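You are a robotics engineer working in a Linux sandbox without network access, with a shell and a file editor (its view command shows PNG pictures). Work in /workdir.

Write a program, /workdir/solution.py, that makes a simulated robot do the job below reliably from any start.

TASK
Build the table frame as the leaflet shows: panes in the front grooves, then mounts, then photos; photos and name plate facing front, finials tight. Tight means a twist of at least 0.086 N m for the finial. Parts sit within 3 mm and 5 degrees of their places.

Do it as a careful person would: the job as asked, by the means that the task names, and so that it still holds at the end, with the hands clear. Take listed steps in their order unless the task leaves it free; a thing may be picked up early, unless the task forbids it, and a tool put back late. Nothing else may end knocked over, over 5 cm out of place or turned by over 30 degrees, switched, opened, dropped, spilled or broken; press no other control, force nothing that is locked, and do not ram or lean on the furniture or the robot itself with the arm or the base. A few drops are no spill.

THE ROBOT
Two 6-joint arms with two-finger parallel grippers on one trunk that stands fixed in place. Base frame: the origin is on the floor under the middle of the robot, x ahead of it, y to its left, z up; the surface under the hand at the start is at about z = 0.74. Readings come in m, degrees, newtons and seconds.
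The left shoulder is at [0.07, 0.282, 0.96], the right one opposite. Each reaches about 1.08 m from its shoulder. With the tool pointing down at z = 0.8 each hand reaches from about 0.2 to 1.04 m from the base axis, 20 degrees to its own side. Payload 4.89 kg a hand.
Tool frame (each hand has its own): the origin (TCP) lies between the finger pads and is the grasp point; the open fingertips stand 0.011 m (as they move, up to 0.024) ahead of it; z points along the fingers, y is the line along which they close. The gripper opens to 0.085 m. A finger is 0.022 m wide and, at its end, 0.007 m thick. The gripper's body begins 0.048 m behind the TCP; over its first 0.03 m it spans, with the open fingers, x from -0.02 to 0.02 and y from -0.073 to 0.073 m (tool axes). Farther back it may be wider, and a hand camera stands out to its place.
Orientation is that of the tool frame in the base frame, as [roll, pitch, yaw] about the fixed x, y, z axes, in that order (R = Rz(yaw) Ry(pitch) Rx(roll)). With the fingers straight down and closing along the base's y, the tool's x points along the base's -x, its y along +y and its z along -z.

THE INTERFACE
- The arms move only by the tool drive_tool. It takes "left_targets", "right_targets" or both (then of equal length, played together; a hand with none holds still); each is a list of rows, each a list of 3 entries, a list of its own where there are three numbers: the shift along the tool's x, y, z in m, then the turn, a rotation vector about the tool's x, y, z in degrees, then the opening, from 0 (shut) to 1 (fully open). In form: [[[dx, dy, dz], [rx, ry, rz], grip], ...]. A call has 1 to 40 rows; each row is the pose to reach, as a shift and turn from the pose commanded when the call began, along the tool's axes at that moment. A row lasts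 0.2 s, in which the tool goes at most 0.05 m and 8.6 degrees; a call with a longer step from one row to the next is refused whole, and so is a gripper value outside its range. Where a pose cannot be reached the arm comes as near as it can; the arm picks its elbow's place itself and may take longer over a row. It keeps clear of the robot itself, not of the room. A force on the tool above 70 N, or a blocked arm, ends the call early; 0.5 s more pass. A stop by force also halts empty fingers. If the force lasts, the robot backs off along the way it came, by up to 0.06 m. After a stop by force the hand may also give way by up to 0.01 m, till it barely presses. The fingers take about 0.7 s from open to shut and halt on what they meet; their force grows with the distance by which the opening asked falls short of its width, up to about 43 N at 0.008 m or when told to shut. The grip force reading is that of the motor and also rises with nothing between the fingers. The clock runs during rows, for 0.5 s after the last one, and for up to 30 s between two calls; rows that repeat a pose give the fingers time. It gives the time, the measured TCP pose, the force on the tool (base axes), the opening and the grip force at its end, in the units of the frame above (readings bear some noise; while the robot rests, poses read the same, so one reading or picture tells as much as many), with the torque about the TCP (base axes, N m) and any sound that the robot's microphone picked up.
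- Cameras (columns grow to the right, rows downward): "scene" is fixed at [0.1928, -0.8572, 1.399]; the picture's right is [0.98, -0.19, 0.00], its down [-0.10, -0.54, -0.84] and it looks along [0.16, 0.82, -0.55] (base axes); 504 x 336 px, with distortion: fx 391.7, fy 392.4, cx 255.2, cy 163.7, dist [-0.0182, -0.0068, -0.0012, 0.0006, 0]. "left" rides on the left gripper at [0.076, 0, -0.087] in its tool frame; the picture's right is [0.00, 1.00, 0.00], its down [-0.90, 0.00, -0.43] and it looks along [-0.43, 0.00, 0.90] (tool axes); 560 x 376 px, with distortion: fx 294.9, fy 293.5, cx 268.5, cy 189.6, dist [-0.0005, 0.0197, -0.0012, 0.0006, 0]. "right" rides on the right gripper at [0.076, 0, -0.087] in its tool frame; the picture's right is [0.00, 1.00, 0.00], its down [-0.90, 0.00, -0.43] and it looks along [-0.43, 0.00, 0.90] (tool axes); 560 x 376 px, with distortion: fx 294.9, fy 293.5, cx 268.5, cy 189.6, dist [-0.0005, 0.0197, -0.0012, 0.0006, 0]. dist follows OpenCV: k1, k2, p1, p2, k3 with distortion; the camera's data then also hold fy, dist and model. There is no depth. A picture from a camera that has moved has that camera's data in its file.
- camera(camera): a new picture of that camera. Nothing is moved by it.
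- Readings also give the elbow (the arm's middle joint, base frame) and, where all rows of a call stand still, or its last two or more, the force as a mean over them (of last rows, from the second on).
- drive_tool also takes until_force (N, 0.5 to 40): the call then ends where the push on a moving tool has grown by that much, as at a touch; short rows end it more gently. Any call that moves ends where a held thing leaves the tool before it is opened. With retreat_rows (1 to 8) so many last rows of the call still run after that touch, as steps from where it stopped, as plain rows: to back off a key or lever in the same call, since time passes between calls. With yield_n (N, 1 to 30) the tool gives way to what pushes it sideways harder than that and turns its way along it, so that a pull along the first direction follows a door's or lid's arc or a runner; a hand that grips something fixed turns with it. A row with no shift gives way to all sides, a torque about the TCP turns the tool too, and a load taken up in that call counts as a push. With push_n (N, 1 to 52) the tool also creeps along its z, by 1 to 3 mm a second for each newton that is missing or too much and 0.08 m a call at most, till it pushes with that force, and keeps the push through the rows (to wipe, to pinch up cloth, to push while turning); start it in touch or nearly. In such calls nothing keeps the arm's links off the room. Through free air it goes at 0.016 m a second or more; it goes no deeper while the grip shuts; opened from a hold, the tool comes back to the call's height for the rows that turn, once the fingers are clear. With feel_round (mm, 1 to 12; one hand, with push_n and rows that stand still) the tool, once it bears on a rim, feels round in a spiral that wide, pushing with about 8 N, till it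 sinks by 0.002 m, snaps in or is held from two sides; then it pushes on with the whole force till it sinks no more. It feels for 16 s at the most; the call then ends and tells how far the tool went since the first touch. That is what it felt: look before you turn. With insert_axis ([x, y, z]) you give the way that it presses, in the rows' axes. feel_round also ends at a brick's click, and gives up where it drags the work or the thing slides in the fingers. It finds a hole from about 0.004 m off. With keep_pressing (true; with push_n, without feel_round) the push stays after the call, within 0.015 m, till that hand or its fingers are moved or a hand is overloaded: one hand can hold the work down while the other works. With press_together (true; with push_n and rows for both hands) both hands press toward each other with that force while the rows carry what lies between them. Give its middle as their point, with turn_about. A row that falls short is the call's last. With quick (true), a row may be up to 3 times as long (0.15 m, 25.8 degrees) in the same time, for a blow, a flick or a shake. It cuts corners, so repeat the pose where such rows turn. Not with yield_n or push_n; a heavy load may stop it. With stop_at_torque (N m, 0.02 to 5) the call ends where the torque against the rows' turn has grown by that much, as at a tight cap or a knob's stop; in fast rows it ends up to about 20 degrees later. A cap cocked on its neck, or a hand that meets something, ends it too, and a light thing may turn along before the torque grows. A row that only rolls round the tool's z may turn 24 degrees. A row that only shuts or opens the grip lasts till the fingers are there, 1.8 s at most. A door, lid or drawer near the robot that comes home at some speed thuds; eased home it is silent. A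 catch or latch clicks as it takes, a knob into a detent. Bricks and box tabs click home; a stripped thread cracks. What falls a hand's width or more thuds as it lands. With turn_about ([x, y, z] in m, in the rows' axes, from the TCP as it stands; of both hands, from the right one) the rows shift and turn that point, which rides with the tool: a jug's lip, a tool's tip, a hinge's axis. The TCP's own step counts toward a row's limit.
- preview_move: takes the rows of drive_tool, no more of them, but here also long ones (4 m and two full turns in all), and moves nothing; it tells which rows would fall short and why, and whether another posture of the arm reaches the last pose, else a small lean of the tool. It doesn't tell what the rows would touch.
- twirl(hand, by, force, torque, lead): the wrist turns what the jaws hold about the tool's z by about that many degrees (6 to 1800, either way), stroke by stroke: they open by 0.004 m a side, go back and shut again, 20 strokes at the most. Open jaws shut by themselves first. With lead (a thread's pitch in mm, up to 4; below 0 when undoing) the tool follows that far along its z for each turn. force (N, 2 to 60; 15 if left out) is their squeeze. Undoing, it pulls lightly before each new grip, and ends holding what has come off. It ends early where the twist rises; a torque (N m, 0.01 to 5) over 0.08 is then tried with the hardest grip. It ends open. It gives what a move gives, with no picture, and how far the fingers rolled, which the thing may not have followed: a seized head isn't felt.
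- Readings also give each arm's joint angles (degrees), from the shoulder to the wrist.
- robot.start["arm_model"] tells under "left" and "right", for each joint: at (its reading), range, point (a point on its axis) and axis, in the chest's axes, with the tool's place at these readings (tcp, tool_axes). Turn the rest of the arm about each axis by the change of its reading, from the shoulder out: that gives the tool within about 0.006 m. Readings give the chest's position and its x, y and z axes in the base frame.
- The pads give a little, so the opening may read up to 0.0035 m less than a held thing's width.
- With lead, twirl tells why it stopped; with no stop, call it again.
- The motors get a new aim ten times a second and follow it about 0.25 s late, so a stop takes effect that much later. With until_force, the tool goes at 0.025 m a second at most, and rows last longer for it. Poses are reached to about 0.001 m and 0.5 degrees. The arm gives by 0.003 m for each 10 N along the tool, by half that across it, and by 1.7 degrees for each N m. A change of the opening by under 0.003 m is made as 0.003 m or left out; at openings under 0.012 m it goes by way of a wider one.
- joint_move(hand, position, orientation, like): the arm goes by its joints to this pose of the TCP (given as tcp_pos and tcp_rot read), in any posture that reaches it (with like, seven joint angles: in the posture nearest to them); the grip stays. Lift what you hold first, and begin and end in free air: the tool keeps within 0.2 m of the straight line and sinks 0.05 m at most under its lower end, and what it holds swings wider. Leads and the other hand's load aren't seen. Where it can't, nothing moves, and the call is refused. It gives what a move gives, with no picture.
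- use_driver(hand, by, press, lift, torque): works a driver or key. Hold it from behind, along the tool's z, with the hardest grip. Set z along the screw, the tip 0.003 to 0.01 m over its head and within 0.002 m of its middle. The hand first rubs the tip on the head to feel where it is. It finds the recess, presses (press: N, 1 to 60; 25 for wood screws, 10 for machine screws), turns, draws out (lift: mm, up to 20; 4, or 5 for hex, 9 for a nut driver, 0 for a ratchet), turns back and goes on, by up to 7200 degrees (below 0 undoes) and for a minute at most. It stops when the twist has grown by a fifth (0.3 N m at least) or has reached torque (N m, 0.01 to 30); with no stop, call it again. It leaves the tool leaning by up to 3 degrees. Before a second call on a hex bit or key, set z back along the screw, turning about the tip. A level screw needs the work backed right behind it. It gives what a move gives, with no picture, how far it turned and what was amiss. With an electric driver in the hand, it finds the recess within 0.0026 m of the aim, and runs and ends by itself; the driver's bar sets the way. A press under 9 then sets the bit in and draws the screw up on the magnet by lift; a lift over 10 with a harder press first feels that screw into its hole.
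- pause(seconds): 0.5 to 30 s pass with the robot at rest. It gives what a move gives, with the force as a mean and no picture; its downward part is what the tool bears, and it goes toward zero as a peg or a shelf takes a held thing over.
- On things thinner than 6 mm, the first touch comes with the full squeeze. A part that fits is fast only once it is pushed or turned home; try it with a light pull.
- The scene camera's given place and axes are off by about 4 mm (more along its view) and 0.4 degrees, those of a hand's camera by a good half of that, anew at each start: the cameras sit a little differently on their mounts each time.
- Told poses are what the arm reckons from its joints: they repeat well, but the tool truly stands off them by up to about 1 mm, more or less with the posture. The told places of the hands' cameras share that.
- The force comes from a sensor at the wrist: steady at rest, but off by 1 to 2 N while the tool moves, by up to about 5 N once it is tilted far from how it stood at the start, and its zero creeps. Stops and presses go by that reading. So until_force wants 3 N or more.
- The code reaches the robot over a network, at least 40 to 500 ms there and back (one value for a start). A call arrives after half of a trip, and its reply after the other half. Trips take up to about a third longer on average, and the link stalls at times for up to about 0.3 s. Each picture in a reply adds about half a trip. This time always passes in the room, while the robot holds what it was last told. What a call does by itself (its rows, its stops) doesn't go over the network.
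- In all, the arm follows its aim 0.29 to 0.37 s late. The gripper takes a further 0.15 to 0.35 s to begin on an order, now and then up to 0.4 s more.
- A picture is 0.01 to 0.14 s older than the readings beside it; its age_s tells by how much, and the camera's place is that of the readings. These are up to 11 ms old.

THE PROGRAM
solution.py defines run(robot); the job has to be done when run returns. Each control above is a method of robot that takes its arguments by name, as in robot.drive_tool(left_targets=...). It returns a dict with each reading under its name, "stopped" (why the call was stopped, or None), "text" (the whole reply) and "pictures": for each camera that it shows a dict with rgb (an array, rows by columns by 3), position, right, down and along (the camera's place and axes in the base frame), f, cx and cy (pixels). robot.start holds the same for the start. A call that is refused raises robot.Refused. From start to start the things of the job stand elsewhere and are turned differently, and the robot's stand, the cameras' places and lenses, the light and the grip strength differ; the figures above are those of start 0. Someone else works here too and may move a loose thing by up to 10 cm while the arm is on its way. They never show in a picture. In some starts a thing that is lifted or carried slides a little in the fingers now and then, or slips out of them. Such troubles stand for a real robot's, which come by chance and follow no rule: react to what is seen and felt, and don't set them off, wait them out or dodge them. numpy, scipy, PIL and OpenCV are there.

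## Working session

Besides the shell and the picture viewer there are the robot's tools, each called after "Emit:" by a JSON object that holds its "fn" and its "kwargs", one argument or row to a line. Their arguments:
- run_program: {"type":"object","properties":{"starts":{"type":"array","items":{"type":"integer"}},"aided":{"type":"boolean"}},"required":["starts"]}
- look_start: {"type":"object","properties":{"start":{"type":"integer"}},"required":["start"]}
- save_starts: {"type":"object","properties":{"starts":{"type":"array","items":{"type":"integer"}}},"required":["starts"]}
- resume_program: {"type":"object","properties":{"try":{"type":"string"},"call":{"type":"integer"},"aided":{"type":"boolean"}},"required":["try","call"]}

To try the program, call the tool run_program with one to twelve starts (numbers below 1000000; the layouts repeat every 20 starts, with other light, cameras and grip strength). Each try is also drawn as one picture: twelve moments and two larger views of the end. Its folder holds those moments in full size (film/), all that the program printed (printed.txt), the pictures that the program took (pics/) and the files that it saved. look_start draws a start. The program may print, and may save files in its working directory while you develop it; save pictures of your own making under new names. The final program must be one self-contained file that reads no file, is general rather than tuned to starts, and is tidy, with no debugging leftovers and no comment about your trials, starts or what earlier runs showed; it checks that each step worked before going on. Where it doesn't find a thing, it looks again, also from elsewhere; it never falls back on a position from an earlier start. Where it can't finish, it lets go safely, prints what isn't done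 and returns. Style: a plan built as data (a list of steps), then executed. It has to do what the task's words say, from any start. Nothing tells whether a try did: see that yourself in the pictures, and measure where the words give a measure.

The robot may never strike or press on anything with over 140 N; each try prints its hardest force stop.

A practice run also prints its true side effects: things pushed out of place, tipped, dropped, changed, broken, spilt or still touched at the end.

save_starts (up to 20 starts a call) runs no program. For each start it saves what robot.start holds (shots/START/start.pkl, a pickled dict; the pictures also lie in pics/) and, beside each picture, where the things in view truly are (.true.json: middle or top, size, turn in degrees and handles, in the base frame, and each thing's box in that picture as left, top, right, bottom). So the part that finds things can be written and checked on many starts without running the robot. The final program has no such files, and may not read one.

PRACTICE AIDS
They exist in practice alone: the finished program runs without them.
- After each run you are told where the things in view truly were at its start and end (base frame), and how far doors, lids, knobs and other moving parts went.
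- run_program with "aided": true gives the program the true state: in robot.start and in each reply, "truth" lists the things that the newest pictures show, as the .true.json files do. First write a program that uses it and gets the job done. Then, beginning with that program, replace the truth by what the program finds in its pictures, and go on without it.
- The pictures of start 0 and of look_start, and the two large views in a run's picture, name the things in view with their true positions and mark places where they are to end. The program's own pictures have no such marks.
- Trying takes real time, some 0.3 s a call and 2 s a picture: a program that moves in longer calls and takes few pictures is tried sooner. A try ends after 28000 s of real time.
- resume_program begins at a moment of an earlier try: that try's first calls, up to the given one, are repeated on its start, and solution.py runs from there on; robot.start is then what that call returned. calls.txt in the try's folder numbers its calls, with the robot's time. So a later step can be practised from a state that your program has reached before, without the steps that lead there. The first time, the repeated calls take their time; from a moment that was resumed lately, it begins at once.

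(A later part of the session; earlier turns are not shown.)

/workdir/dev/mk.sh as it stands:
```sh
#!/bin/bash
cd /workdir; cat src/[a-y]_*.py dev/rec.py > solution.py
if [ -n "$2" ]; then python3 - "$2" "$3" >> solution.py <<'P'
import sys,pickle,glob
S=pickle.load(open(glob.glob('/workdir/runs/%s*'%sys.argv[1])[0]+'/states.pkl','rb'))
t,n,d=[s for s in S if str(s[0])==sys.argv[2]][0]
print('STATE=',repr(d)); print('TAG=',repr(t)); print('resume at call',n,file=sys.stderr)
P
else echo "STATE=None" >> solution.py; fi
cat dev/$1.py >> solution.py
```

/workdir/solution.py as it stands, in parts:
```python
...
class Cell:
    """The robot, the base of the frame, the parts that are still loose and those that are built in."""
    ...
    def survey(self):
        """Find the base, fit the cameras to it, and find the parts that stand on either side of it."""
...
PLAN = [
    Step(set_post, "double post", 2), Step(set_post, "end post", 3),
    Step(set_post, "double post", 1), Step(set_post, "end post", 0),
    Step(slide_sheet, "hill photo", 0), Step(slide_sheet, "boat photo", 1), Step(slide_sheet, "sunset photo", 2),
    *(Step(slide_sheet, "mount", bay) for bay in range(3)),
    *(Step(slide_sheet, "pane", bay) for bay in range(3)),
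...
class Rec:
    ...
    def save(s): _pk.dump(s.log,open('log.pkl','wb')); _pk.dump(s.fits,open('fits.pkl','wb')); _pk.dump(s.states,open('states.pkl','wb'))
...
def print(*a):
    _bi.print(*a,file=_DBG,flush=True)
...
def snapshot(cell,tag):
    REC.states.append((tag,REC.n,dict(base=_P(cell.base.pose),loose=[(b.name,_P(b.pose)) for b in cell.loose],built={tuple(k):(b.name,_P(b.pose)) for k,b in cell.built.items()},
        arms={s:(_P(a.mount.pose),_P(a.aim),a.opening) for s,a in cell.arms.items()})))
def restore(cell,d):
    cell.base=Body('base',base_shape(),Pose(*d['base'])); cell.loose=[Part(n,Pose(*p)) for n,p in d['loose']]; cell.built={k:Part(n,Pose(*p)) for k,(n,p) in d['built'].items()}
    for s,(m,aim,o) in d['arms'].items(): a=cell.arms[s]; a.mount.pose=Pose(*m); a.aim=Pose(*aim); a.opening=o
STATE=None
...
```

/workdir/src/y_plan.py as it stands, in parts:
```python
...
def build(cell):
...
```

```bash
cd /workdir; cat src/e_cell.py src/f_handle.py
```

```text
# ---------------------------------------------------------------- the bench (mm from the middle of the base's top)

LOOKOUTS = [(0.40, 0.08), (0.30, 0.25), (0.52, 0.25)]
BASE_VIEWS = [(-60, 30, 280, 0, -10), (0, 130, 280, -90, 0), (-160, 120, 280, -35, 15)]
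SIDE_VIEWS = [(-230, 250, 320, 10, 5), (-230, 400, 320, -10, 5), (-100, 420, 320, -20, 0),
              (10, 350, 320, 0, -5), (-100, 250, 320, 20, 0)]
FRONT_VIEWS = [(-130, 250, 280, -90, -5), (-230, 170, 270, -30, -5), (-190, 50, 280, 0, -20)]
ROUND_VIEWS = [(0, 0, 360, 0, -22), (-130, -100, 360, 20, -8), (-130, 100, 360, -30, -8), (10, 150, 360, -90, -5),
               (90, 60, 360, -90, -18), (70, -90, 360, -70, -28)]
SEARCH_PLACES = [(-100, 0), (-100, 300), (-100, -300), (60, 0), (60, 330), (60, -330)]
CLEAR = POST_HEIGHT + RAIL_HEIGHT + FINIAL_HEIGHT + 15
MAT, TABLE, BACK_OF_MAT = -BASE_HEIGHT, -BASE_HEIGHT - 12, 150


class Cell:
    """The robot, the base of the frame, and the parts: loose ones, fallen ones not yet found, and those built in."""

    def __init__(self, robot):
        self.robot, self.readings = robot, robot.start
        self.arms = {1: Arm(self, "left"), -1: Arm(self, "right")}
        self.base, self.fixtures, self.first_pictures = None, [], []
        self.loose, self.fallen, self.built, self.failed_grips = [], [], {}, []

    def at(self, x=0.0, y=0.0, z=0.0, yaw=0.0):
        """A pose given in millimetres and degrees from the middle of the base's top."""
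        return self.base.pose @ Pose(mm(x, y, z), turn(EZ, yaw))

    def hand_at(self, x, y, z, yaw=0.0, lean=0.0):
        return self.at(x, y, z) @ Pose(R=pointing(yaw, lean))

    def offset(self, pose):
        """Where a pose is from the middle of the base's top, in millimetres."""
        return self.base.pose.inverse()(pose.p) / MM

    def level(self, z):
        return self.base.pose.p[2] + z * MM

    def arm_for(self, pose):
        return self.arms[1 if self.offset(pose)[1] > 0 else -1]

    @property
    def frame(self):
        return [self.base, *self.built.values()]

    @property
    def known(self):
        return self.frame + self.fixtures + self.loose

    def obstacles(self, but=None):
        """Points on all that a hand has to keep off. What stands behind the mat counts as a wall."""
        wall = self.base.pose(np.mgrid[BACK_OF_MAT + 15:BACK_OF_MAT + 16, -500:501:12, MAT:130:12].reshape(3, -1).T * MM)
        return cKDTree(np.vstack([wall] + [body.bulk for body in self.known if body is not but]))

    def spots(self, x_range, y_range, spacing, z=MAT):
        return self.base.pose(level_grid(mm(*x_range), mm(*sorted(y_range)), z * MM, spacing))

    def viewing_hand(self, arm, x, y, z, yaw, lean):
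        """The hand's pose for this place of the camera, given as for the left arm and mirrored for the right."""
        hand = self.hand_at(x, y * arm.side, z, yaw * arm.side, lean)
        return hand.shifted(-hand.R @ CAMERA.p)

    def view(self, arm, *viewpoint):
        arm.go(self.viewing_hand(arm, *viewpoint))
        return arm.look()

    def park(self, arm):
        home = self.hand_at(-40, 400 * arm.side, 340, -45 * arm.side)
        if not arm.tool.near(home, 5, 5):
            arm.go(home)

    def tour(self, views, x=0.0, y=0.0):
        """The pictures of each arm from those of these views, counted from (x, y), that it can reach."""
        pictures = {side: [] for side in self.arms}
        for side, arm in self.arms.items():
            for dx, dy, *rest in views if y * side > -130 else []:
                viewpoint = x + dx, y * side + dy, *rest
                if arm.posture(self.viewing_hand(arm, *viewpoint)).in_reach:
                    self.park(arm.other)
                    arm.opening = FULL_OPENING
                    pictures[side].append(self.view(arm, *viewpoint))
        return pictures

    def find_base(self):
        for arm in self.arms.values():
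            arm.go(Pose((0.42, 0.38 * arm.side, 1.12), pointing()))
        for (x, y), arm in itertools.product(LOOKOUTS, self.arms.values()):
            home, R = arm.aim, pointing(0, -20)
            arm.go(Pose((x, y * arm.side, 1.24) - R @ CAMERA.p, R))
            pose = find_board([arm.look()], 80, 360, 0.78)
            arm.go(home)
            if pose:
                self.base = Body("base", base_shape(), pose)
                return
        raise Trouble("the base of the frame is nowhere to be seen")

    def side_parts(self, pictures):
        found = []
        for side in pictures:
            spots = self.spots((-200, BACK_OF_MAT), (170 * side, 470 * side), 2.5)
            for finder in (find_posts, find_sheets):
                found += finder(pictures[side], spots, self.base.pose.R)
        return found

    def front_parts(self, pictures):
        pictures = pictures[1] + pictures[-1]
        found = find_finials(pictures, self.spots((-280, -50), (-330, 330), 2), self.frame)
        if ("rail", 0) not in self.built:
            found += find_rail(pictures, self.level(MAT), self.frame)
        return found + find_plate(pictures, self.spots((-270, -50), (-120, 120), 2), self.base.pose.R)

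    def note(self, found):
        """Take what was found in place of what was known of these kinds."""
        kinds = {part.name for _, part in found}
        self.loose = [part for part in self.loose if part.name not in kinds] + [part for _, part in found]
        print("  found", [(p.name[:6], round(s, 2), *np.round(self.offset(p.pose)[:2]).astype(int).tolist(), int(p.pose.tilt)) for s, p in found])  #D

    def survey(self):
        """Find the base, fit the cameras to it, and find the parts and what they stand in."""
        self.find_base()
        pictures = self.tour(BASE_VIEWS + SIDE_VIEWS)
        self.first_pictures = pictures[1] + pictures[-1]
        if calibrate([self.base], self.first_pictures) < 0.6:
            raise Trouble("what looked like the base does not have its shape")
        self.note(self.side_parts({side: pictures[side][len(BASE_VIEWS):] for side in pictures}))
        calibrate([self.base] + self.loose, self.first_pictures)
        pictures = self.tour(FRONT_VIEWS)
        self.first_pictures += pictures[1] + pictures[-1]
        self.note(self.front_parts(pictures))
        self.fixtures = [Body("jig", jig_shape(), self.base.pose)]
        self.fixtures += [Body("holder", holder_shape(part.name), part.pose)
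                          for part in self.loose if part.name not in ("rail", "finial")]
        for picture in self.first_pictures:
            picture.slopes.clear()

    def lose(self, part, pose):
        """Note that a part is out of hand and has to be found again; it was last at this pose."""
        for arm in self.arms.values():
            if arm.load is part:
                arm.load = None
        self.loose = [other for other in self.loose if other is not part]
        part.pose = pose
        self.fallen.append(part)

    def seek(self, part, guesses=()):
        """Look all round the place where a part was last: at the guessed poses first, then anywhere.
        What is found joins the loose parts. Returns whether it was."""
        x, y, _ = self.offset(part.pose @ Pose(mm(0, 0, SIZES[part.name][2] / 2)))
        pictures = self.tour(ROUND_VIEWS, np.clip(x, -100, 60), np.clip(y, -420, 420))
        pictures = pictures[1] + pictures[-1]
        print("  VIEWS", repr(part.name), [p.call for p in pictures])  #D
        fit(pictures, self.frame + self.loose, {picture.slack: spread(0.5, 0.05) for picture in pictures})
        last = part.pose
        for guess in guesses:
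            part.pose = guess
            share = settle(part, pictures, spread(1, 1.5), self.known, [(grid(z=(24, 0.5)), 0.05)])
            print("  guess", round(share, 2), st(guess.step_to(part.pose)))  #D
            if share > 0.6 and guess.step_to(part.pose)[2] > -2 * MM:
                break
        else:
            found = self.find_stray(part.name, pictures, x, y)
            if not found:
                return False
            ways = [Pose()] if part.name.endswith(("post", "finial")) else ways_round(part.name)
            part.pose = min((found.pose @ way for way in ways), key=lambda pose: np.linalg.norm(last.step_to(pose)[3:]))
        part.astray = not part.pose.near(part.home, 2.5, 3)
        print("  sought", part.name, self.offset(part.pose), pp(part.pose)[3:], part.astray)  #D
        self.loose.append(part)
        return True

    def find_stray(self, kind, pictures, x, y):
        if kind != "finial":
            low, high = self.at(x - 250, y - 280, TABLE - 4).p, self.at(min(x + 250, 280), y + 280, 290).p
            return locate(kind, pictures, self.first_pictures, low, high, self.known)
        found = []
        for z in (MAT, TABLE, 0, POST_HEIGHT + RAIL_HEIGHT):
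            x_range = (-45, 45) if z >= 0 else (-260, 260)
            found += find_finials(pictures, self.spots(x_range, (y - 260, y + 260), 2, z), self.frame)
        known = np.array([body.pose.p for body in self.known])
        print("  finials", [(round(s, 2), *np.round(self.offset(p.pose)).astype(int).tolist(), int(p.pose.tilt)) for s, p in distinct(found)])  #D
        return next((finial for _, finial in distinct(found) if cdist(known, [finial.pose.p]).min() > 10 * MM), None)

    def nearest(self, kind, pose):
        """The loose part of this kind to use at a pose, one that is astray before all others.
        If none is known, it is looked for where such parts stand, and then all over the bench."""
        def at_hand():
            parts = [part for part in self.loose if part.name == kind]
            return min(parts, key=lambda part: (not part.astray, np.linalg.norm(part.pose.p - pose.p)), default=None)

        in_front = kind in ("rail", "finial", "name plate")
        finder, usual = (self.front_parts, FRONT_VIEWS) if in_front else (self.side_parts, SIDE_VIEWS)
        for views in (usual, FRONT_VIEWS + SIDE_VIEWS):
            if not at_hand():
                self.note(finder(self.tour(views)))
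        if at_hand() or any(self.seek(Part(kind, self.at(x, y, MAT))) for x, y in SEARCH_PLACES):
            return at_hand()
        raise Missing(f"no {kind} is to be seen")


# ---------------------------------------------------------------- taking parts

Grip = namedtuple("Grip", "hand opening width")
Grip.__doc__ = """The hand's pose in a part's axes, how far it opens for it and how wide the part is there (mm)."""


def usual_grip(kind, arm, facing=0):
    """The grip in which a part is built in; facing is the yaw of its seat."""
    R = pointing(-90 * arm.side - facing)
    if kind.endswith("post"):
        return Grip(Pose(mm(0, 0, POST_HEIGHT - 8), R), 38, POST_DEPTH)
    if kind == "rail":
        return Grip(Pose(mm(0, 0, 2 + fingertip(RAIL_WIDTH)), R), 36, RAIL_WIDTH)
    if kind == "finial":
        return Grip(Pose(mm(0, 0, 6 - FINIAL_WAIST + fingertip(FINIAL_WIDTH)), R), 34, FINIAL_WIDTH)
    if kind == "name plate":
        return Grip(backed(Pose(mm(0, 0, 16), pointing(0, 22)), fingertip(PLATE_WIDTH)), FULL_OPENING, PLATE_WIDTH)
    depth = 24 if kind.endswith("photo") else 17
    return Grip(Pose(mm(0, 0, SHEET_HEIGHT + fingertip(3) - depth), R), 20, SIZES[kind][0])


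def inspect(cell, arm, part):
    """Look at a loose part closely from two sides, since it may have been moved."""
    cell.park(arm.other)
    arm.opening = FULL_OPENING
    x, y, _ = cell.offset(part.pose)
    top = cell.offset(Pose(part.pose(part.shape.points).max(axis=0)))[2]
    pictures = []
    for back, yaw in ((30, -45), (0, -90)):
        hand = cell.hand_at(min(x - back, -110) if top < 20 else x - back, y, top + 75, yaw * arm.side)
        arm.go(hand, 0 if pictures else cell.level(CLEAR + 30))
        pictures.append(arm.look())
    before = part.pose  #D
    if part.name == "finial":
        share, seen = settle_finial(pictures, cell.at(x, y, MAT).p)
        part.pose = seen.pose
    else:
        share = refine(part, pictures, cell.frame, yaw=2 if part.name == "rail" else 6)
    print("  inspect", part.name, round(share, 2), cell.offset(part.pose), st(before.step_to(part.pose)))  #D
    if share < 0.45:
        cell.loose = [other for other in cell.loose if other.name != part.name]
        raise Trouble(f"the {part.name} is no longer where it was")
    part.home = part.pose


def roomy_grip(cell, arms, part, grips, enough=3.0):
    """The first of the grips, and the arm for it, with enough room (mm) on the way in; else the roomiest."""
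    obstacles = cell.obstacles(but=part if part.name == "finial" else None)
    floor = min(cell.level(MAT), part.bulk[:, 2].min()) - 2 * MM
    most, best = 0.5, None
    for grip, arm in itertools.product(grips, arms):
        hand, room = part.pose @ grip.hand, enough
        if hand.R[2, 2] > -0.45 or any(hand.near(failed, 8, 12) for failed in cell.failed_grips):
            continue
        for back, up in ((0, 0), (12, 0), (25, 0), (50, 0), (50, 30), (50, 60), (50, 100)):
            room = min(room, arm.room(backed(hand, back).shifted(mm(0, 0, up)), grip.opening, obstacles, floor))
            if room <= most:
                break
        else:
            most, best = room, (arm, grip)
            if room == enough:
                break
    if not best:
        raise Missing(f"the {part.name} lies where the fingers cannot get at it")
    print("  room", round(most, 1), best[0].name, pp(best[1].hand), best[1][1:], (part.pose @ best[1].hand).R[:, 2])  #D
    return best


def take(cell, arm, part, grip, height=0.0):
    """Come in along the fingers and grip the part; it then lies square between the pads."""
    hand, arm.opening = part.pose @ grip.hand, grip.opening
    arm.go(backed(hand, 50), height)
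    stopped = arm.move(hand, step=10, until_force=8)
    if stopped and not arm.tool.near(hand, 3, 3):
        raise Trouble(f"the fingers met something on the way to the {part.name}")
    arm.grip(0)
    print("  take", part.name, round(arm.width, 1), st(hand.step_to(arm.tool)), arm.reading("ft_force"), arm.reading("grip_force"))  #D
    arm.least_width = 0.4 * grip.width
    if arm.width < max(grip.width - 3.5, arm.least_width):
        raise Trouble(f"the fingers did not get hold of the {part.name}")
    held, pads = arm.tool.inverse() @ part.pose, Pose(mm(0, 0, fingertip(grip.width) - 8))
    across = held.R[:, np.abs(held.R[1]).argmax()]
    held = pads @ Pose(R=swing(across * np.sign(across[1]), EY)) @ pads.inverse() @ held
    arm.load, arm.drift = part, Pose()
    arm.held = held.shifted(-EY * held(mm(0, 0, SIZES[part.name][2] / 2))[1])
    cell.loose = [other for other in cell.loose if other is not part]


def pick_up(cell, arms, part, grips):
    """Take a part by the first of these grips that has room, and lift it. Returns the arm."""
    arm, grip = roomy_grip(cell, arms, part, grips)
    cell.park(arm.other)
    hand = part.pose @ grip.hand
    try:
        take(cell, arm, part, grip, cell.level(CLEAR + 70) if part.astray else 0)
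    except Trouble:
        cell.failed_grips += [hand] if part.astray else []
        cell.lose(part, part.pose)
        raise
    if part.astray:
        arm.look(); cell.robot.camera(camera="scene"); print("  gripped", REC.n)  #D
        arm.shift(z=80, step=5, until_force=25)
        arm.look(); print("  lifted", REC.n, arm.width, arm.reading("ft_force"), st(hand.step_to(arm.tool)))  #D
    else:
        arm.move(backed(arm.aim, 60) if part.name == "rail" else arm.aim.shifted(mm(0, 0, 40)), step=10)
    return arm


def fetch(cell, kind, seat):
    """Get a part of this kind into a hand, in its usual grip. Returns the arm."""
    facing = 180 * (seat.R[:, 0] @ cell.base.pose.R[:, 0] < 0)
    for arm in cell.arms.values():
        if arm.load:
            return regrip(cell, arm, facing)
    part = cell.nearest(kind, seat)
    arm = cell.arm_for(part.pose)
    if not part.astray:
        inspect(cell, arm, part)
        usual = usual_grip(kind, arm, facing)
        shifts = [Pose(mm(0, y, 25 * np.sin(lean * DEG)), turn(EY, -lean)) for lean in (0, 4, 8, 12) for y in (0, 15, -15)]
        grips = [usual._replace(hand=shift @ usual.hand) for shift in shifts] if kind == "rail" else [usual]
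        with contextlib.suppress(Missing):
            return pick_up(cell, [arm], part, grips)
    part.astray = True
    return regrip(cell, pick_up(cell, [arm, arm.other], part, all_grips(kind)), facing)


# ---------------------------------------------------------------- putting parts in

Fitting = namedtuple("Fitting", "above entry span play")
Fitting.__doc__ = """How a part goes in (mm): it is watched at the height above and engages at the height entry;
it does so up to span either side of its middle, and has to be steady within play along x and y."""
NUDGES = [(0, 0), (0, 0), (0.5, 0), (-0.5, 0), (0, 0.8), (0, -0.8), (1, 0), (-1, 0), (0, 0), (0, 0)]


def carry(cell, arm, pose):
    """Bring the load to this pose, passing over everything."""
    lowest = arm.load_pose(arm.load.shape.points)[:, 2].min()
    clear = 25 if arm.load.name == "name plate" else CLEAR
    arm.go(arm.hand_for(pose), arm.tool.p[2] + cell.level(clear) - lowest)


def both_views(cell, arm, viewpoint):
    """Pictures of both hands, set right by the edges of the frame."""
    arm.other.opening = FULL_OPENING
    pictures = [arm.look(), cell.view(arm.other, *viewpoint)]
    slacks = {picture.slack: spread(0.7, 0.08) for picture in pictures}
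    fit(pictures, cell.frame, slacks, [arm.load] if arm.load else [], reaches=(2, 1.2, 0.9))
    return pictures


def viewpoint_for(cell, arm, kind, seat):
    """From where the other hand's camera watches a part go into its seat."""
    special = {"rail": (-190, 200, 290, -45, 35), "name plate": (-120, 270, 150, -70, 35)}
    return special.get(kind, (-170, cell.offset(seat)[1] * arm.other.side + 150, 278, -40, 32))


def watch(cell, arm, viewpoint, unsure=False):
    """Measure with both cameras how the load sits in the hand; it may have slid along the pads."""
    part = arm.load
    part.pose = arm.load_pose
    pictures = both_views(cell, arm, viewpoint)
    arm.drift = pictures[0].drift
    part.pose = arm.load_pose
    if unsure:
        search(part, pictures, arm.held.own_steps(grid(x=(20, 2), z=(20, 2), pitch=(24, 1.5))), cell.frame, blur=1.6)
    own = np.abs(arm.held.R.T)
    freedom = np.concatenate([own @ mm(1, 0.3, 1), own @ (0.15, 0.4, 0.15) * DEG * (3 if unsure else 1)])
    in_hand = (arm.drift @ arm.tool).inverse() @ part.pose
    slides = in_hand.own_steps(grid(x=(8, 1), z=(10, 1), pitch=(6, 0.5)))
    share = settle(part, pictures, freedom, cell.frame, [(grid(z=(12, 0.5)), 0.02), (slides, 0.08)])
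    print("  watch", round(share, 2), st(arm.load_pose.step_to(part.pose)), round(arm.width, 1), REC.n)  #D
    if share < 0.42:
        raise Trouble(f"the {part.name} cannot be made out in the hand")
    arm.held = (arm.drift @ arm.tool).inverse() @ part.pose
    return pictures


def steady(arm, goal, fitting):
    """Bring the load over the goal. The arm's steps are coarser than the play, so it tries till one fits."""
    target = arm.hand_for(goal)
    stopped = arm.move(target, step=4, until_force=4)
    for count in range(10):
        error = goal.step_to(arm.load_pose)
        skew = abs(error[5]) * fitting.span
        if stopped or (np.abs(error[:2]) / MM + (skew, 0) < fitting.play).all():
            break
        target = target.shifted(-0.7 * goal.R @ (error[:3] * (1, 1, 0)))
        wiggle = turn(EZ, 1.5 * (-1) ** count * (skew > 0.6 * fitting.play[0]))
        arm.drive([target @ Pose(mm(0, 0, -6), wiggle)] * 2 + [target.shifted(mm(0, 0, 3)), target, target])
    print("  steady", count, bool(stopped), st(goal.step_to(arm.load_pose)))  #D
    return stopped


def feel_in(cell, arm, seat, fitting):
    """Lower the load from above its seat till it has engaged; where it misses, measure anew."""
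    carry(cell, arm, seat @ Pose(mm(0, 0, fitting.above)))
    for nudge in NUDGES:
        watch(cell, arm, viewpoint_for(cell, arm, arm.load.name, seat))
        arm.move(arm.hand_for(seat @ Pose(mm(*nudge, fitting.above))))
        stopped = (steady(arm, seat @ Pose(mm(*nudge, fitting.entry + 3)), fitting)
                   or arm.shift(z=-3 - min(7, fitting.entry - 2), step=1, until_force=4))
        print("  probe", nudge, bool(stopped), st(seat.step_to(arm.load_pose)), arm.reading("ft_force"))  #D
        if not stopped:
            return
        arm.shift(z=fitting.above - height_over(arm, seat), step=5)
    raise Trouble(f"the {arm.load.name} does not go in")


def height_over(arm, seat):
    return seat.step_to(arm.load_pose)[2] / MM


def lower(arm, seat, height=0.0, force=None):
    """Go on down to this height over the seat; with a force, till the load bears on its seat."""
    arm.shift(z=height + 2 * bool(force) - height_over(arm, seat), step=5, until_force=8)
    if force:
        arm.shift(z=-5 - force / 2, step=1, until_force=force)
    short = height_over(arm, seat) - height
    print("  lower", st(seat.step_to(arm.load_pose)), arm.reading("ft_force"))  #D
    if short > 7:
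        raise Trouble(f"the {arm.load.name} sticks {short:.0f} mm short of its place")


def release(cell, arm, opening, distance=60):
    """Let go and draw back. The part counts as fallen till it has been seen in its place."""
    part = arm.load
    cell.lose(part, arm.load_pose)
    arm.grip(opening)
    arm.move(backed(arm.aim, distance), step=15)
    return part


def confirm(cell, arm, part, seat):
    """See that the part sits at its seat."""
    arm.grip(FULL_OPENING)
    pictures = both_views(cell, arm, viewpoint_for(cell, arm, part.name, seat))
    part.pose = seat
    share = settle(part, pictures, spread(1, [0.5, 0.5, 1.5]), cell.frame, [(grid(z=(24, 0.5)), 0.05)])
    print("  confirm", part.name, round(share, 2), st(seat.step_to(part.pose)), REC.n, cell.readings["clock"])  #D
    if share < 0.5 or not part.pose.near(seat, 2.5, 4):
        raise Trouble(f"the {part.name} does not sit right")
    cell.fallen.remove(part)
    return part
```

```bash
cd /workdir; cat src/g_recover.py src/h_steps.py src/y_plan.py; cat dev/replay.py
```

```text
# ---------------------------------------------------------------- parts that lie askew

SHOWING_HEIGHT = 370


@functools.lru_cache
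def all_grips(kind):
    """Every way to grip a part over one of its edges, the surest first.

    A thin part can also be scooped: the hand is skewed against it, so one finger gets under its raised edge."""
    size, axes, grips = np.array(SIZES[kind], float), np.eye(3), []
    for (across, inward, along), sign, flip in itertools.product(itertools.permutations(range(3)), (1, -1), (1, -1)):
        width, reach = size[across], size[along] / 2 - 13
        if width > 40:
            continue
        y, z = flip * axes[across], sign * axes[inward]
        wanted = -40 if kind.endswith("post") and along == 2 else 0
        places = [place for place in range(-120, 121, 20) if abs(place) <= max(reach, 0)]
        depths = [size[inward] + 0.7] if size[inward] < 4 else [d for d in (18, 14, 10, 7) if d < size[inward]]
        skews = (0, 20, -20, 35, -35, 45, -45) if width < 4 else (0,)
        for place, depth, slant, skew, play in itertools.product(places, depths, (0, 25, -25, 45, -45), skews, (6, 3, 2)):
            middle = size[2] / 2 * EZ + place * axes[along] + z * (depth - size[inward]) / 2
            R = np.c_[np.cross(y, z), y, z] @ turn(EY, slant) @ turn(EX, skew)
            opening = round(width / np.cos(skew * DEG) + depth * abs(np.sin(skew * DEG)) + 2 * play)
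            cost = abs(place - wanted) / 40 + abs(slant) / 20 + abs(skew) / 20 - depth / 4 - play / 2
            hand = backed(Pose(middle * MM, R), fingertip(width) - depth / 2 * np.cos(skew * DEG))
            grips.append((cost, Grip(hand, opening, width)))
    return [grip for _, grip in sorted(grips, key=lambda pair: pair[0])]


def examine(cell, arm):
    """Show both sides of the load to the other hand's camera, to see how and which way round it is held."""
    part, ways = arm.load, ways_round(arm.load.name)
    merits = np.zeros(len(ways))
    for yaw in (-90, 90):
        cell.park(arm.other)
        arm.go(cell.hand_at(0, 0, SHOWING_HEIGHT, yaw * arm.side))
        pictures = watch(cell, arm, (-170, 150, SHOWING_HEIGHT, -40, 32), unsure=True)
        merits += [likeness(pictures, Part(part.name, part.pose @ way)) for way in ways]
    print("  examine", merits, pp(arm.held))  #D
    cell.park(arm.other)
    if merits.max() > merits[0] + 0.1:
        arm.held = arm.held @ ways[merits.argmax()]


def meeting(cell, giver, has, wanted):
    """A pose of the giving hand, which has the part in one grip, at which the other can take it by the wanted one.
    The two hands lean toward each other, high over the frame. None if the grips do not go together."""
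    taker = has.hand.inverse() @ wanted.hand
    if not 55 < taker.tilt < 125:
        return None
    own = hand_shape(round(has.width) + 12).bulk
    if min(hand_shape(wanted.opening).distance(backed(taker, back).inverse()(own)) for back in (0, 25, 50)) < 5 * MM:
        return None
    across, up = unit(EZ - taker.R[:, 2]) * giver.other.side, -unit(EZ + taker.R[:, 2])
    for yaw in (0, 25, -25):
        hand = cell.at(-40, 0, SHOWING_HEIGHT, yaw) @ Pose(R=[np.cross(across, up), across, up]) @ Pose(-taker.p / 2)
        if giver.posture(hand).in_reach and giver.other.posture(hand @ taker).in_reach:
            return hand
    return None


def hand_over(cell, giver, grips):
    """Pass the load to the other hand, by the first of these grips that the giving hand leaves free."""
    taker, part, has = giver.other, giver.load, Grip(giver.held.inverse(), 0, giver.width)
    for grip in grips:
        hand = meeting(cell, giver, has, grip)
        if hand:
            break
    else:
        raise Trouble(f"the {part.name} cannot be passed to the other hand")
    print("  hand over", pp(grip.hand), grip[1:], pp(hand))  #D
    giver.go(hand)
    part.pose, taker.opening = giver.load_pose, grip.opening
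    taker.go(backed(part.pose @ grip.hand, 130))
    taker.move(backed(part.pose @ grip.hand, 50))
    take(cell, taker, part, grip)
    taker.look(); cell.robot.camera(camera="scene")  #D
    giver.load = None
    giver.grip(min(giver.width + 12, FULL_OPENING))
    giver.move(backed(giver.aim, 130), step=15)
    cell.park(giver)
    return taker


def regrip(cell, arm, facing):
    """Pass the load from hand to hand till one of them has it in its usual grip. Returns that arm."""
    kind = arm.load.name
    alike = ways_round(kind)[:{"mount": 4, "pane": 4, "rail": 4, "double post": 2}.get(kind, 1)]
    examine(cell, arm)
    for _ in range(4):
        own, others = (usual_grip(kind, hand, facing) for hand in (arm, arm.other))
        for way in alike:
            if (arm.held @ way).inverse().near(own.hand, 22 if kind == "rail" else 9, 13):
                arm.held, arm.load.astray = arm.held @ way, False
                return arm
        direct = [others._replace(hand=way @ others.hand) for way in alike]
        roundabout = (grip for grip in all_grips(kind) if meeting(cell, arm.other, grip, own))
        arm = hand_over(cell, arm, itertools.chain(direct, roundabout))
    raise Trouble(f"the {kind} cannot be turned the right way")


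def stand_up(cell, finial):
    """Move a finial to a free spot; if it is gripped across, the hand tips so that it comes onto its foot."""
    grips = []
    for yaw, lean, roll in itertools.product(range(0, 360, 15), (25, 15, 0, -25), (0, 20, -20)):
        R = finial.pose.R.T @ turn(EZ, np.arctan2(*finial.pose.R[1::-1, 2]) / DEG + yaw) @ pointing(0, lean) @ turn(EX, roll)
        hand = backed(Pose(R=R), fingertip(FINIAL_WIDTH) - 8.5 + 14 * abs(np.sin(lean * DEG)) + abs(roll) / 4)
        cost = angle_between(-R[:, 2], EZ) + 60 * abs(R[2, 1]) + 60 * (R[2, 0] < -0.45) + abs(roll)
        grips.append((cost, Grip(hand, 38 if abs(R[2, 1]) > 0.5 else 34, FINIAL_WIDTH)))
    grips = [grip for _, grip in sorted(grips, key=lambda pair: pair[0])]
    arm = cell.arm_for(finial.pose)
    arm = pick_up(cell, [arm, arm.other] if finial.astray else [arm], finial, grips)
    axis, obstacles = arm.held.R[:, 2], cell.obstacles()
    upright = -np.arctan2(axis[0], -axis[2]) / DEG
    leans = [lean for lean in (np.clip(upright, -70, 25), -55) if abs(lean - upright) < 22 and abs(axis[1]) < 0.3] + [0]
    for lean, y, x in itertools.product(leans, (120, 90, 150, 60, 30, 0, -30), (-115, -100, -135)):
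        R = cell.base.pose.R @ pointing(90 * arm.side, lean)
        hand = Pose(cell.at(x, y * arm.side, MAT + FINIAL_WAIST).p - R @ arm.held.p, R)
        if min(arm.room(hand.shifted(mm(0, 0, up)), 34, obstacles, cell.level(MAT - 6)) for up in (0, 30, 60)) > 6:
            break
    else:
        raise Trouble("there is no room to set the finial down")
    print("  stand", upright, lean, pp(arm.held), cell.offset(hand))  #D
    arm.go(hand.shifted(mm(0, 0, 110)), cell.level(CLEAR + 60))
    arm.move(hand.shifted(mm(0, 0, 10)), step=15, until_force=6)
    arm.shift(z=-22, step=1, until_force=4)
    print("  stood", cell.offset(arm.load_pose), arm.reading("ft_force"))  #D
    release(cell, arm, 34, 35)
    cell.fallen.remove(finial)
    cell.loose.append(finial)
    finial.astray = False
    arm.shift(z=100)


def stand_back(cell):
    """Open empty fingers and park both hands."""
    for arm in sorted(cell.arms.values(), key=lambda arm: arm.load is not None):
        arm.aim = arm.tool
        if not arm.load and arm.opening == 0:
            arm.grip(min(arm.width + 10, FULL_OPENING))
        arm.move(arm.aim.shifted(mm(0, 0, 40)) if arm.load else backed(arm.aim, 50), step=10)
        cell.park(arm)


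def put_down(cell):
    """Set what a parked hand holds down where it came from or, failing that, right under the hand."""
    for arm in cell.arms.values():
        if arm.load:
            above = arm.hand_for(arm.load.home).shifted(mm(0, 0, CLEAR + BASE_HEIGHT))
            if above.R[2, 2] < -0.9 and arm.posture(above).in_reach:
                arm.go(above)
            arm.shift(z=-400, step=4, until_force=4)
            release(cell, arm, min(arm.width + 12, FULL_OPENING))
            cell.park(arm)


# ---------------------------------------------------------------- the steps

TIGHT = 0.12


def post_tops(cell):
    posts = {place: part for (kind, place), part in cell.built.items() if kind.endswith("post")}
    return np.array([cell.offset(posts[place].pose @ Pose(mm(0, 0, POST_HEIGHT))) for place in sorted(posts)])


def seat_for(cell, kind, place):
    """Where a part belongs. Parts that go on the posts follow these as they were seen to stand."""
    if kind.endswith("post"):
        return cell.at(0, POST_Y[place], 0, 180 if place == len(POST_Y) - 1 else 0)
    if kind == "name plate":
        return cell.at(SLOT_X, 0, -SLOT_DEPTH)
    tops = post_tops(cell)
    if kind == "finial":
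        return cell.at(*tops[place] + (0, 0, RAIL_HEIGHT + FINIAL_WAIST))
    if kind == "rail":
        slope, x = np.polyfit(tops[:, 1], tops[:, 0], 1)
        return cell.at(x, tops[:, 1].mean(), POST_HEIGHT, -np.arctan(slope) / DEG)
    (x, y, _), (dx, dy, _) = tops[place:place + 2].mean(axis=0), tops[place] - tops[place + 1]
    groove = {"pane": -1, "mount": 0}.get(kind, 1)
    return cell.at(x + groove * GROOVE_PITCH, y, 0, -np.arctan2(dx, dy) / DEG)


def set_post(cell, kind, seat):
    arm = fetch(cell, kind, seat)
    feel_in(cell, arm, seat, Fitting(TENON + 12, TENON, 6, (0.45, 0.45)))
    lower(arm, seat, force=15)
    return confirm(cell, arm, release(cell, arm, 38), seat)


def slide_sheet(cell, kind, seat):
    """A sheet with a neighbour behind it is let go just above that one, and slides down the rest."""
    arm = fetch(cell, kind, seat)
    feel_in(cell, arm, seat, Fitting(POST_HEIGHT + STUD + 12, POST_HEIGHT, SHEET_WIDTH / 2, (0.45, 0.6)))
    if kind.endswith("photo"):
        lower(arm, seat, force=5)
    else:
        tips = arm.held.inverse()(mm((-11, 0, fingertip(3)), (11, 0, fingertip(3))))[:, 2].min() / MM
        lower(arm, seat, height=SHEET_HEIGHT - tips + 1.5)
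    return confirm(cell, arm, release(cell, arm, 14), seat)


def lay_rail(cell, kind, seat):
    arm = fetch(cell, kind, seat)
    feel_in(cell, arm, seat, Fitting(STUD + 12, STUD, POST_Y[0], (0.7, 0.5)))
    lower(arm, seat, force=10)
    return confirm(cell, arm, release(cell, arm, 36), seat)


def set_plate(cell, kind, seat):
    """The slot is too close to the frame for fingers on the plate's faces, so they hold its ends."""
    arm = fetch(cell, kind, seat)
    feel_in(cell, arm, seat, Fitting(SLOT_DEPTH + 12, SLOT_DEPTH, PLATE_WIDTH / 2, (0.5, 0.4)))
    lower(arm, seat, force=6)
    return confirm(cell, arm, release(cell, arm, FULL_OPENING), seat)


def fetch_finial(cell, seat):
    """Get a finial into a hand from straight above; one that lies is stood on its foot first. Returns the arm."""
    for arm in cell.arms.values():
        if arm.load:
            return arm
    finial = cell.nearest("finial", seat)
    for _ in range(4):
        arm = cell.arm_for(finial.pose)
        if not finial.astray:
            inspect(cell, arm, finial)
        if finial.pose.tilt < 20:
            finial.pose, usual = Pose(finial.pose.p), usual_grip("finial", arm)
            grips = [usual._replace(hand=Pose(R=turn(EZ, yaw * arm.side)) @ usual.hand) for yaw in (0, 20, -20, 45, 70, 90)]
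            with contextlib.suppress(Missing):
                pick_up(cell, [arm], finial, grips)
                arm.held = Pose(arm.held.p, usual.hand.R.T)
                return arm
        stand_up(cell, finial)
    raise Trouble("the finial does not stay on its foot")


def screw_finial(cell, kind, seat):
    """Set the finial on the end of its stud and twirl it down till the twist has risen."""
    thread = STUD - RAIL_HEIGHT
    fitting = Fitting(thread + 12, thread, 0, (0.5, 0.5))
    started = [part for part in cell.loose if np.linalg.norm((part.pose.p - seat.p)[:2]) < 3 * MM]
    if started:
        arm, finial = cell.arm_for(seat), started[0]
        cell.park(arm.other)
        finial.pose = Pose([*seat.p[:2], finial.pose.p[2]], seat.R)
        take(cell, arm, finial, usual_grip(kind, arm))
    else:
        arm = fetch_finial(cell, seat)
        carry(cell, arm, seat @ Pose(mm(0, 0, fitting.above)))
        watch(cell, arm, viewpoint_for(cell, arm, kind, seat))
        cell.park(arm.other)
        steady(arm, seat @ Pose(mm(0, 0, thread + 3)), fitting)
        arm.shift(z=-12, step=1, until_force=4)
        print("  on stud", st(seat.step_to(arm.load_pose)))  #D
    finial, centred = arm.load, arm.tool
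    cell.lose(finial, arm.load_pose)
    arm.opening = FINIAL_WIDTH + 9
    for _ in range(4):
        reply = arm.call("twirl", hand=arm.name, by=900, lead=1.0, torque=TIGHT)
        print("  twirl", st(centred.step_to(arm.tool)), reply["stopped"])  #D
        arm.aim = arm.tool
        if reply["stopped"]:
            break
        arm.move(Pose([*centred.p[:2], arm.tool.p[2]], centred.R))
    if "torque" not in (reply["stopped"] or ""):
        raise Trouble("the finial does not come tight")
    arm.move(backed(arm.aim, 60), step=15)
    return confirm(cell, arm, finial, seat)


# ---------------------------------------------------------------- the plan

Step = namedtuple("Step", "action kind place")

PLAN = [
    Step(set_post, "double post", 2), Step(set_post, "end post", 3),
    Step(set_post, "double post", 1), Step(set_post, "end post", 0),
    Step(slide_sheet, "hill photo", 0), Step(slide_sheet, "boat photo", 1), Step(slide_sheet, "sunset photo", 2),
    *(Step(slide_sheet, "mount", bay) for bay in range(3)),
    *(Step(slide_sheet, "pane", bay) for bay in range(3)),
    Step(lay_rail, "rail", 0),
    *(Step(screw_finial, "finial", place) for place in (1, 0, 2, 3)),
    Step(set_plate, "name plate", 0),
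]
ATTEMPTS = 8


def perform(cell, step):
    """Do one step. After a mishap the hands stand back, what has fallen is found, and the step is tried anew."""
    seat = seat_for(cell, step.kind, step.place)
    for attempt in range(ATTEMPTS):
        try:
            if attempt:
                stand_back(cell)
            if attempt in (3, 6):
                put_down(cell)
            while cell.fallen:
                part = cell.fallen[0]
                found = cell.seek(part, [seat, part.home])
                cell.fallen.remove(part)
                if found and step.kind != "finial" and part.pose.near(seat, 2.5, 4):
                    cell.loose.remove(part)
                    return part, seat
            return step.action(cell, step.kind, seat), seat
        except (Trouble, cell.robot.Refused) as trouble:
            print(f"{step.kind} {step.place + 1}: {trouble}")
    raise Missing(f"the {step.kind} could not be fitted in {ATTEMPTS} attempts")


def build(cell):
    for step in PLAN:
        if (step.kind, step.place) not in cell.built:
            print("STEP", step.kind, step.place, REC.n)  #D
            part, seat = perform(cell, step)
            part.pose = Pose([*part.pose.p[:2], seat.p[2]], seat.R)
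            cell.built[step.kind, step.place] = part
            cell.failed_grips.clear()
            snapshot(cell, PLAN.index(step))  #D
import sys; sys.path.insert(0,'/workdir/dev')
import pickle,glob,os,time,json
for _f in sorted(glob.glob('/workdir/src/[a-y]_*.py')):
    exec(compile(open(_f).read(),_f,'exec'))
np.set_printoptions(precision=2, suppress=True, linewidth=170)
def st(s): return np.concatenate([s[:3]*1000,s[3:]/DEG])
def pp(P): return np.concatenate([P.p*1000,rotvec(P.R)/DEG])
class _C: pass
def loadlog(folder):
    """returns log, list of pictures (with .arm, .call, .tool, .truth), cell"""
    folder=glob.glob('/workdir/runs/%s'%folder)[0]
    log=pickle.load(open(folder+'/log.pkl','rb'))
    files=[f for f in sorted(glob.glob(folder+'/pics/*.png'),key=lambda f:int(os.path.basename(f).split('_')[0])) if not os.path.basename(f).startswith('000')]
    files=files[len(files)-sum(l[0]=='camera' for l in log):]
    cell=_C(); cell.readings=log[0][2]; cell.robot=_C(); cell.arms={1:Arm(cell,'left'),-1:Arm(cell,'right')}
    pics=[]; k=0
    for i,(name,kw,o) in enumerate(log):
        if name=='camera':
            h=kw['camera']; f=files[k]; k+=1; assert h in f,(h,f)
            if h=='scene': continue
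            data=dict(o['pictures'][h]); data['rgb']=cv2.imread(f)[:,:,::-1]
            cell.robot.camera=lambda camera: {**cell.readings,'pictures':{h:data}}
            arm=cell.arms[1 if h=='left' else -1]
            p=arm.look(); p.arm=arm; p.call=i; p.tool=arm.tool; p.other_tool=arm.other.tool; p.truth=o.get('truth'); p.file=f; pics.append(p)
        elif 'left_tcp_pos' in o: cell.readings=o
    return log,pics,cell
def draw(p,bodies,z=2,others=(),crop=None):
    im=cv2.resize(p.rgb[:,:,::-1].astype(np.uint8),None,fx=z,fy=z,interpolation=cv2.INTER_CUBIC)
    for b in bodies:
        pts,n=p.edge_samples(b,[*bodies,*others])
        if not len(pts): continue
        uv=p.project(b.pose(pts)); off,s_=p.nearest_edges(uv,n,0.8)
        for (u,v),o,s in zip((uv+.5)*z-.5,off,s_):
            cv2.circle(im,(int(round(u*8)),int(round(v*8))),8,(0,255,0) if abs(o)<0.9 and s>0.5 else (0,0,255),-1,cv2.LINE_AA,3)
    if crop is not None: im=im[int(crop[1]*z):int(crop[3]*z),int(crop[0]*z):int(crop[2]*z)]
    return im
def around(p,point,bodies=(),r=40,z=5,others=()):
    u,v=np.rint(p.project(np.array(point))).astype(int); u=np.clip(u,r,p.size[0]-r); v=np.clip(v,r,p.size[1]-r)
    return draw(p,list(bodies),z,others,(u-r,v-r,u+r,v+r))
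def sheet(ims,out='a',cols=2):
    ims=list(ims)
    while len(ims)%cols: ims.append(ims[0]*0)
    cv2.imwrite('/workdir/v/%s.png'%out,np.vstack([np.hstack(ims[i:i+cols]) for i in range(0,len(ims),cols)]))
def dimfit(make,d0,items,others=()):
    d0=np.array(d0,float); A=np.eye(len(d0))*0.01; b=np.zeros(len(d0)); s0=make(d0)
    Js=[(make(d0+1e-6*e).points-s0.points)/1e-6 for e in np.eye(len(d0))]
    for p,pose in items:
        W=pose(s0.points); seen=p.sees(W,[Body('',s0,pose),*others])
        uv=p.project(W); al=p.project(pose(s0.points+MM*s0.tangents))-uv; seen&=np.linalg.norm(al,axis=1)>.15
        if not seen.any(): continue
        n=unit(al[seen])[:,::-1]*(1,-1); off,s=p.nearest_edges(uv[seen],n,1.5)
        J=np.array([((p.project(pose(s0.points+0.01*j))-uv)[seen]*n).sum(1)/0.01 for j in Js]).T
        w=s/(1+(off/0.8)**2)**2; A+=J.T@(J*w[:,None]); b+=J.T@(w*off)
    return d0+np.linalg.solve(A,b)
```

```bash
cd /workdir; cat > src/z_run.py <<'E'


def run(robot):
    cell = Cell(robot)
    try:
        cell.survey()
        build(cell)
    except (Trouble, Missing, robot.Refused) as trouble:
        print(f"Stopping: {trouble}")
    for tidy_up in (stand_back, put_down) if cell.base else ():
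        with contextlib.suppress(Trouble, robot.Refused):
            tidy_up(cell)
    undone = [f"{step.kind} {step.place + 1}" for step in PLAN if (step.kind, step.place) not in cell.built]
    print("Not done: " + ", ".join(undone) if undone else "The frame is built.")
E
cat > dev/final.sh <<'E'
#!/bin/bash
cd /workdir; cat src/0_head.py src/[a-z]_*.py 2>/dev/null | grep -v '#D$' > solution.py; python3 -m py_compile solution.py; wc solution.py; python3 -m pyflakes solution.py 2>/dev/null
E
chmod +x dev/final.sh
cat > dev/e10.py <<'E'
import traceback
def run(robot):
    r=Rec(robot); cell=Cell(r)
    try:
        try:
            if STATE: restore(cell,STATE)
            else: cell.survey(); snapshot(cell,'survey')
            build(cell)
        except (Trouble, Missing, robot.Refused) as trouble:
            print(f"Stopping: {trouble}"); print(traceback.format_exc())
        for tidy_up in (stand_back, put_down) if cell.base else ():
            with contextlib.suppress(Trouble, robot.Refused):
                tidy_up(cell)
        print('UNDONE',[f"{step.kind} {step.place + 1}" for step in PLAN if (step.kind, step.place) not in cell.built])
    except Exception: print(traceback.format_exc())
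    finally: r.save()
E
nproc; free -g; dev/mk.sh e10; python3 -m py_compile solution.py; python3 -m pyflakes solution.py | head -20
```

```text
2
               total        used        free      shared  buff/cache   available
Mem:               3           0           3           0           0           3
Swap:              0           0           0
python3.13: No module named pyflakes
```

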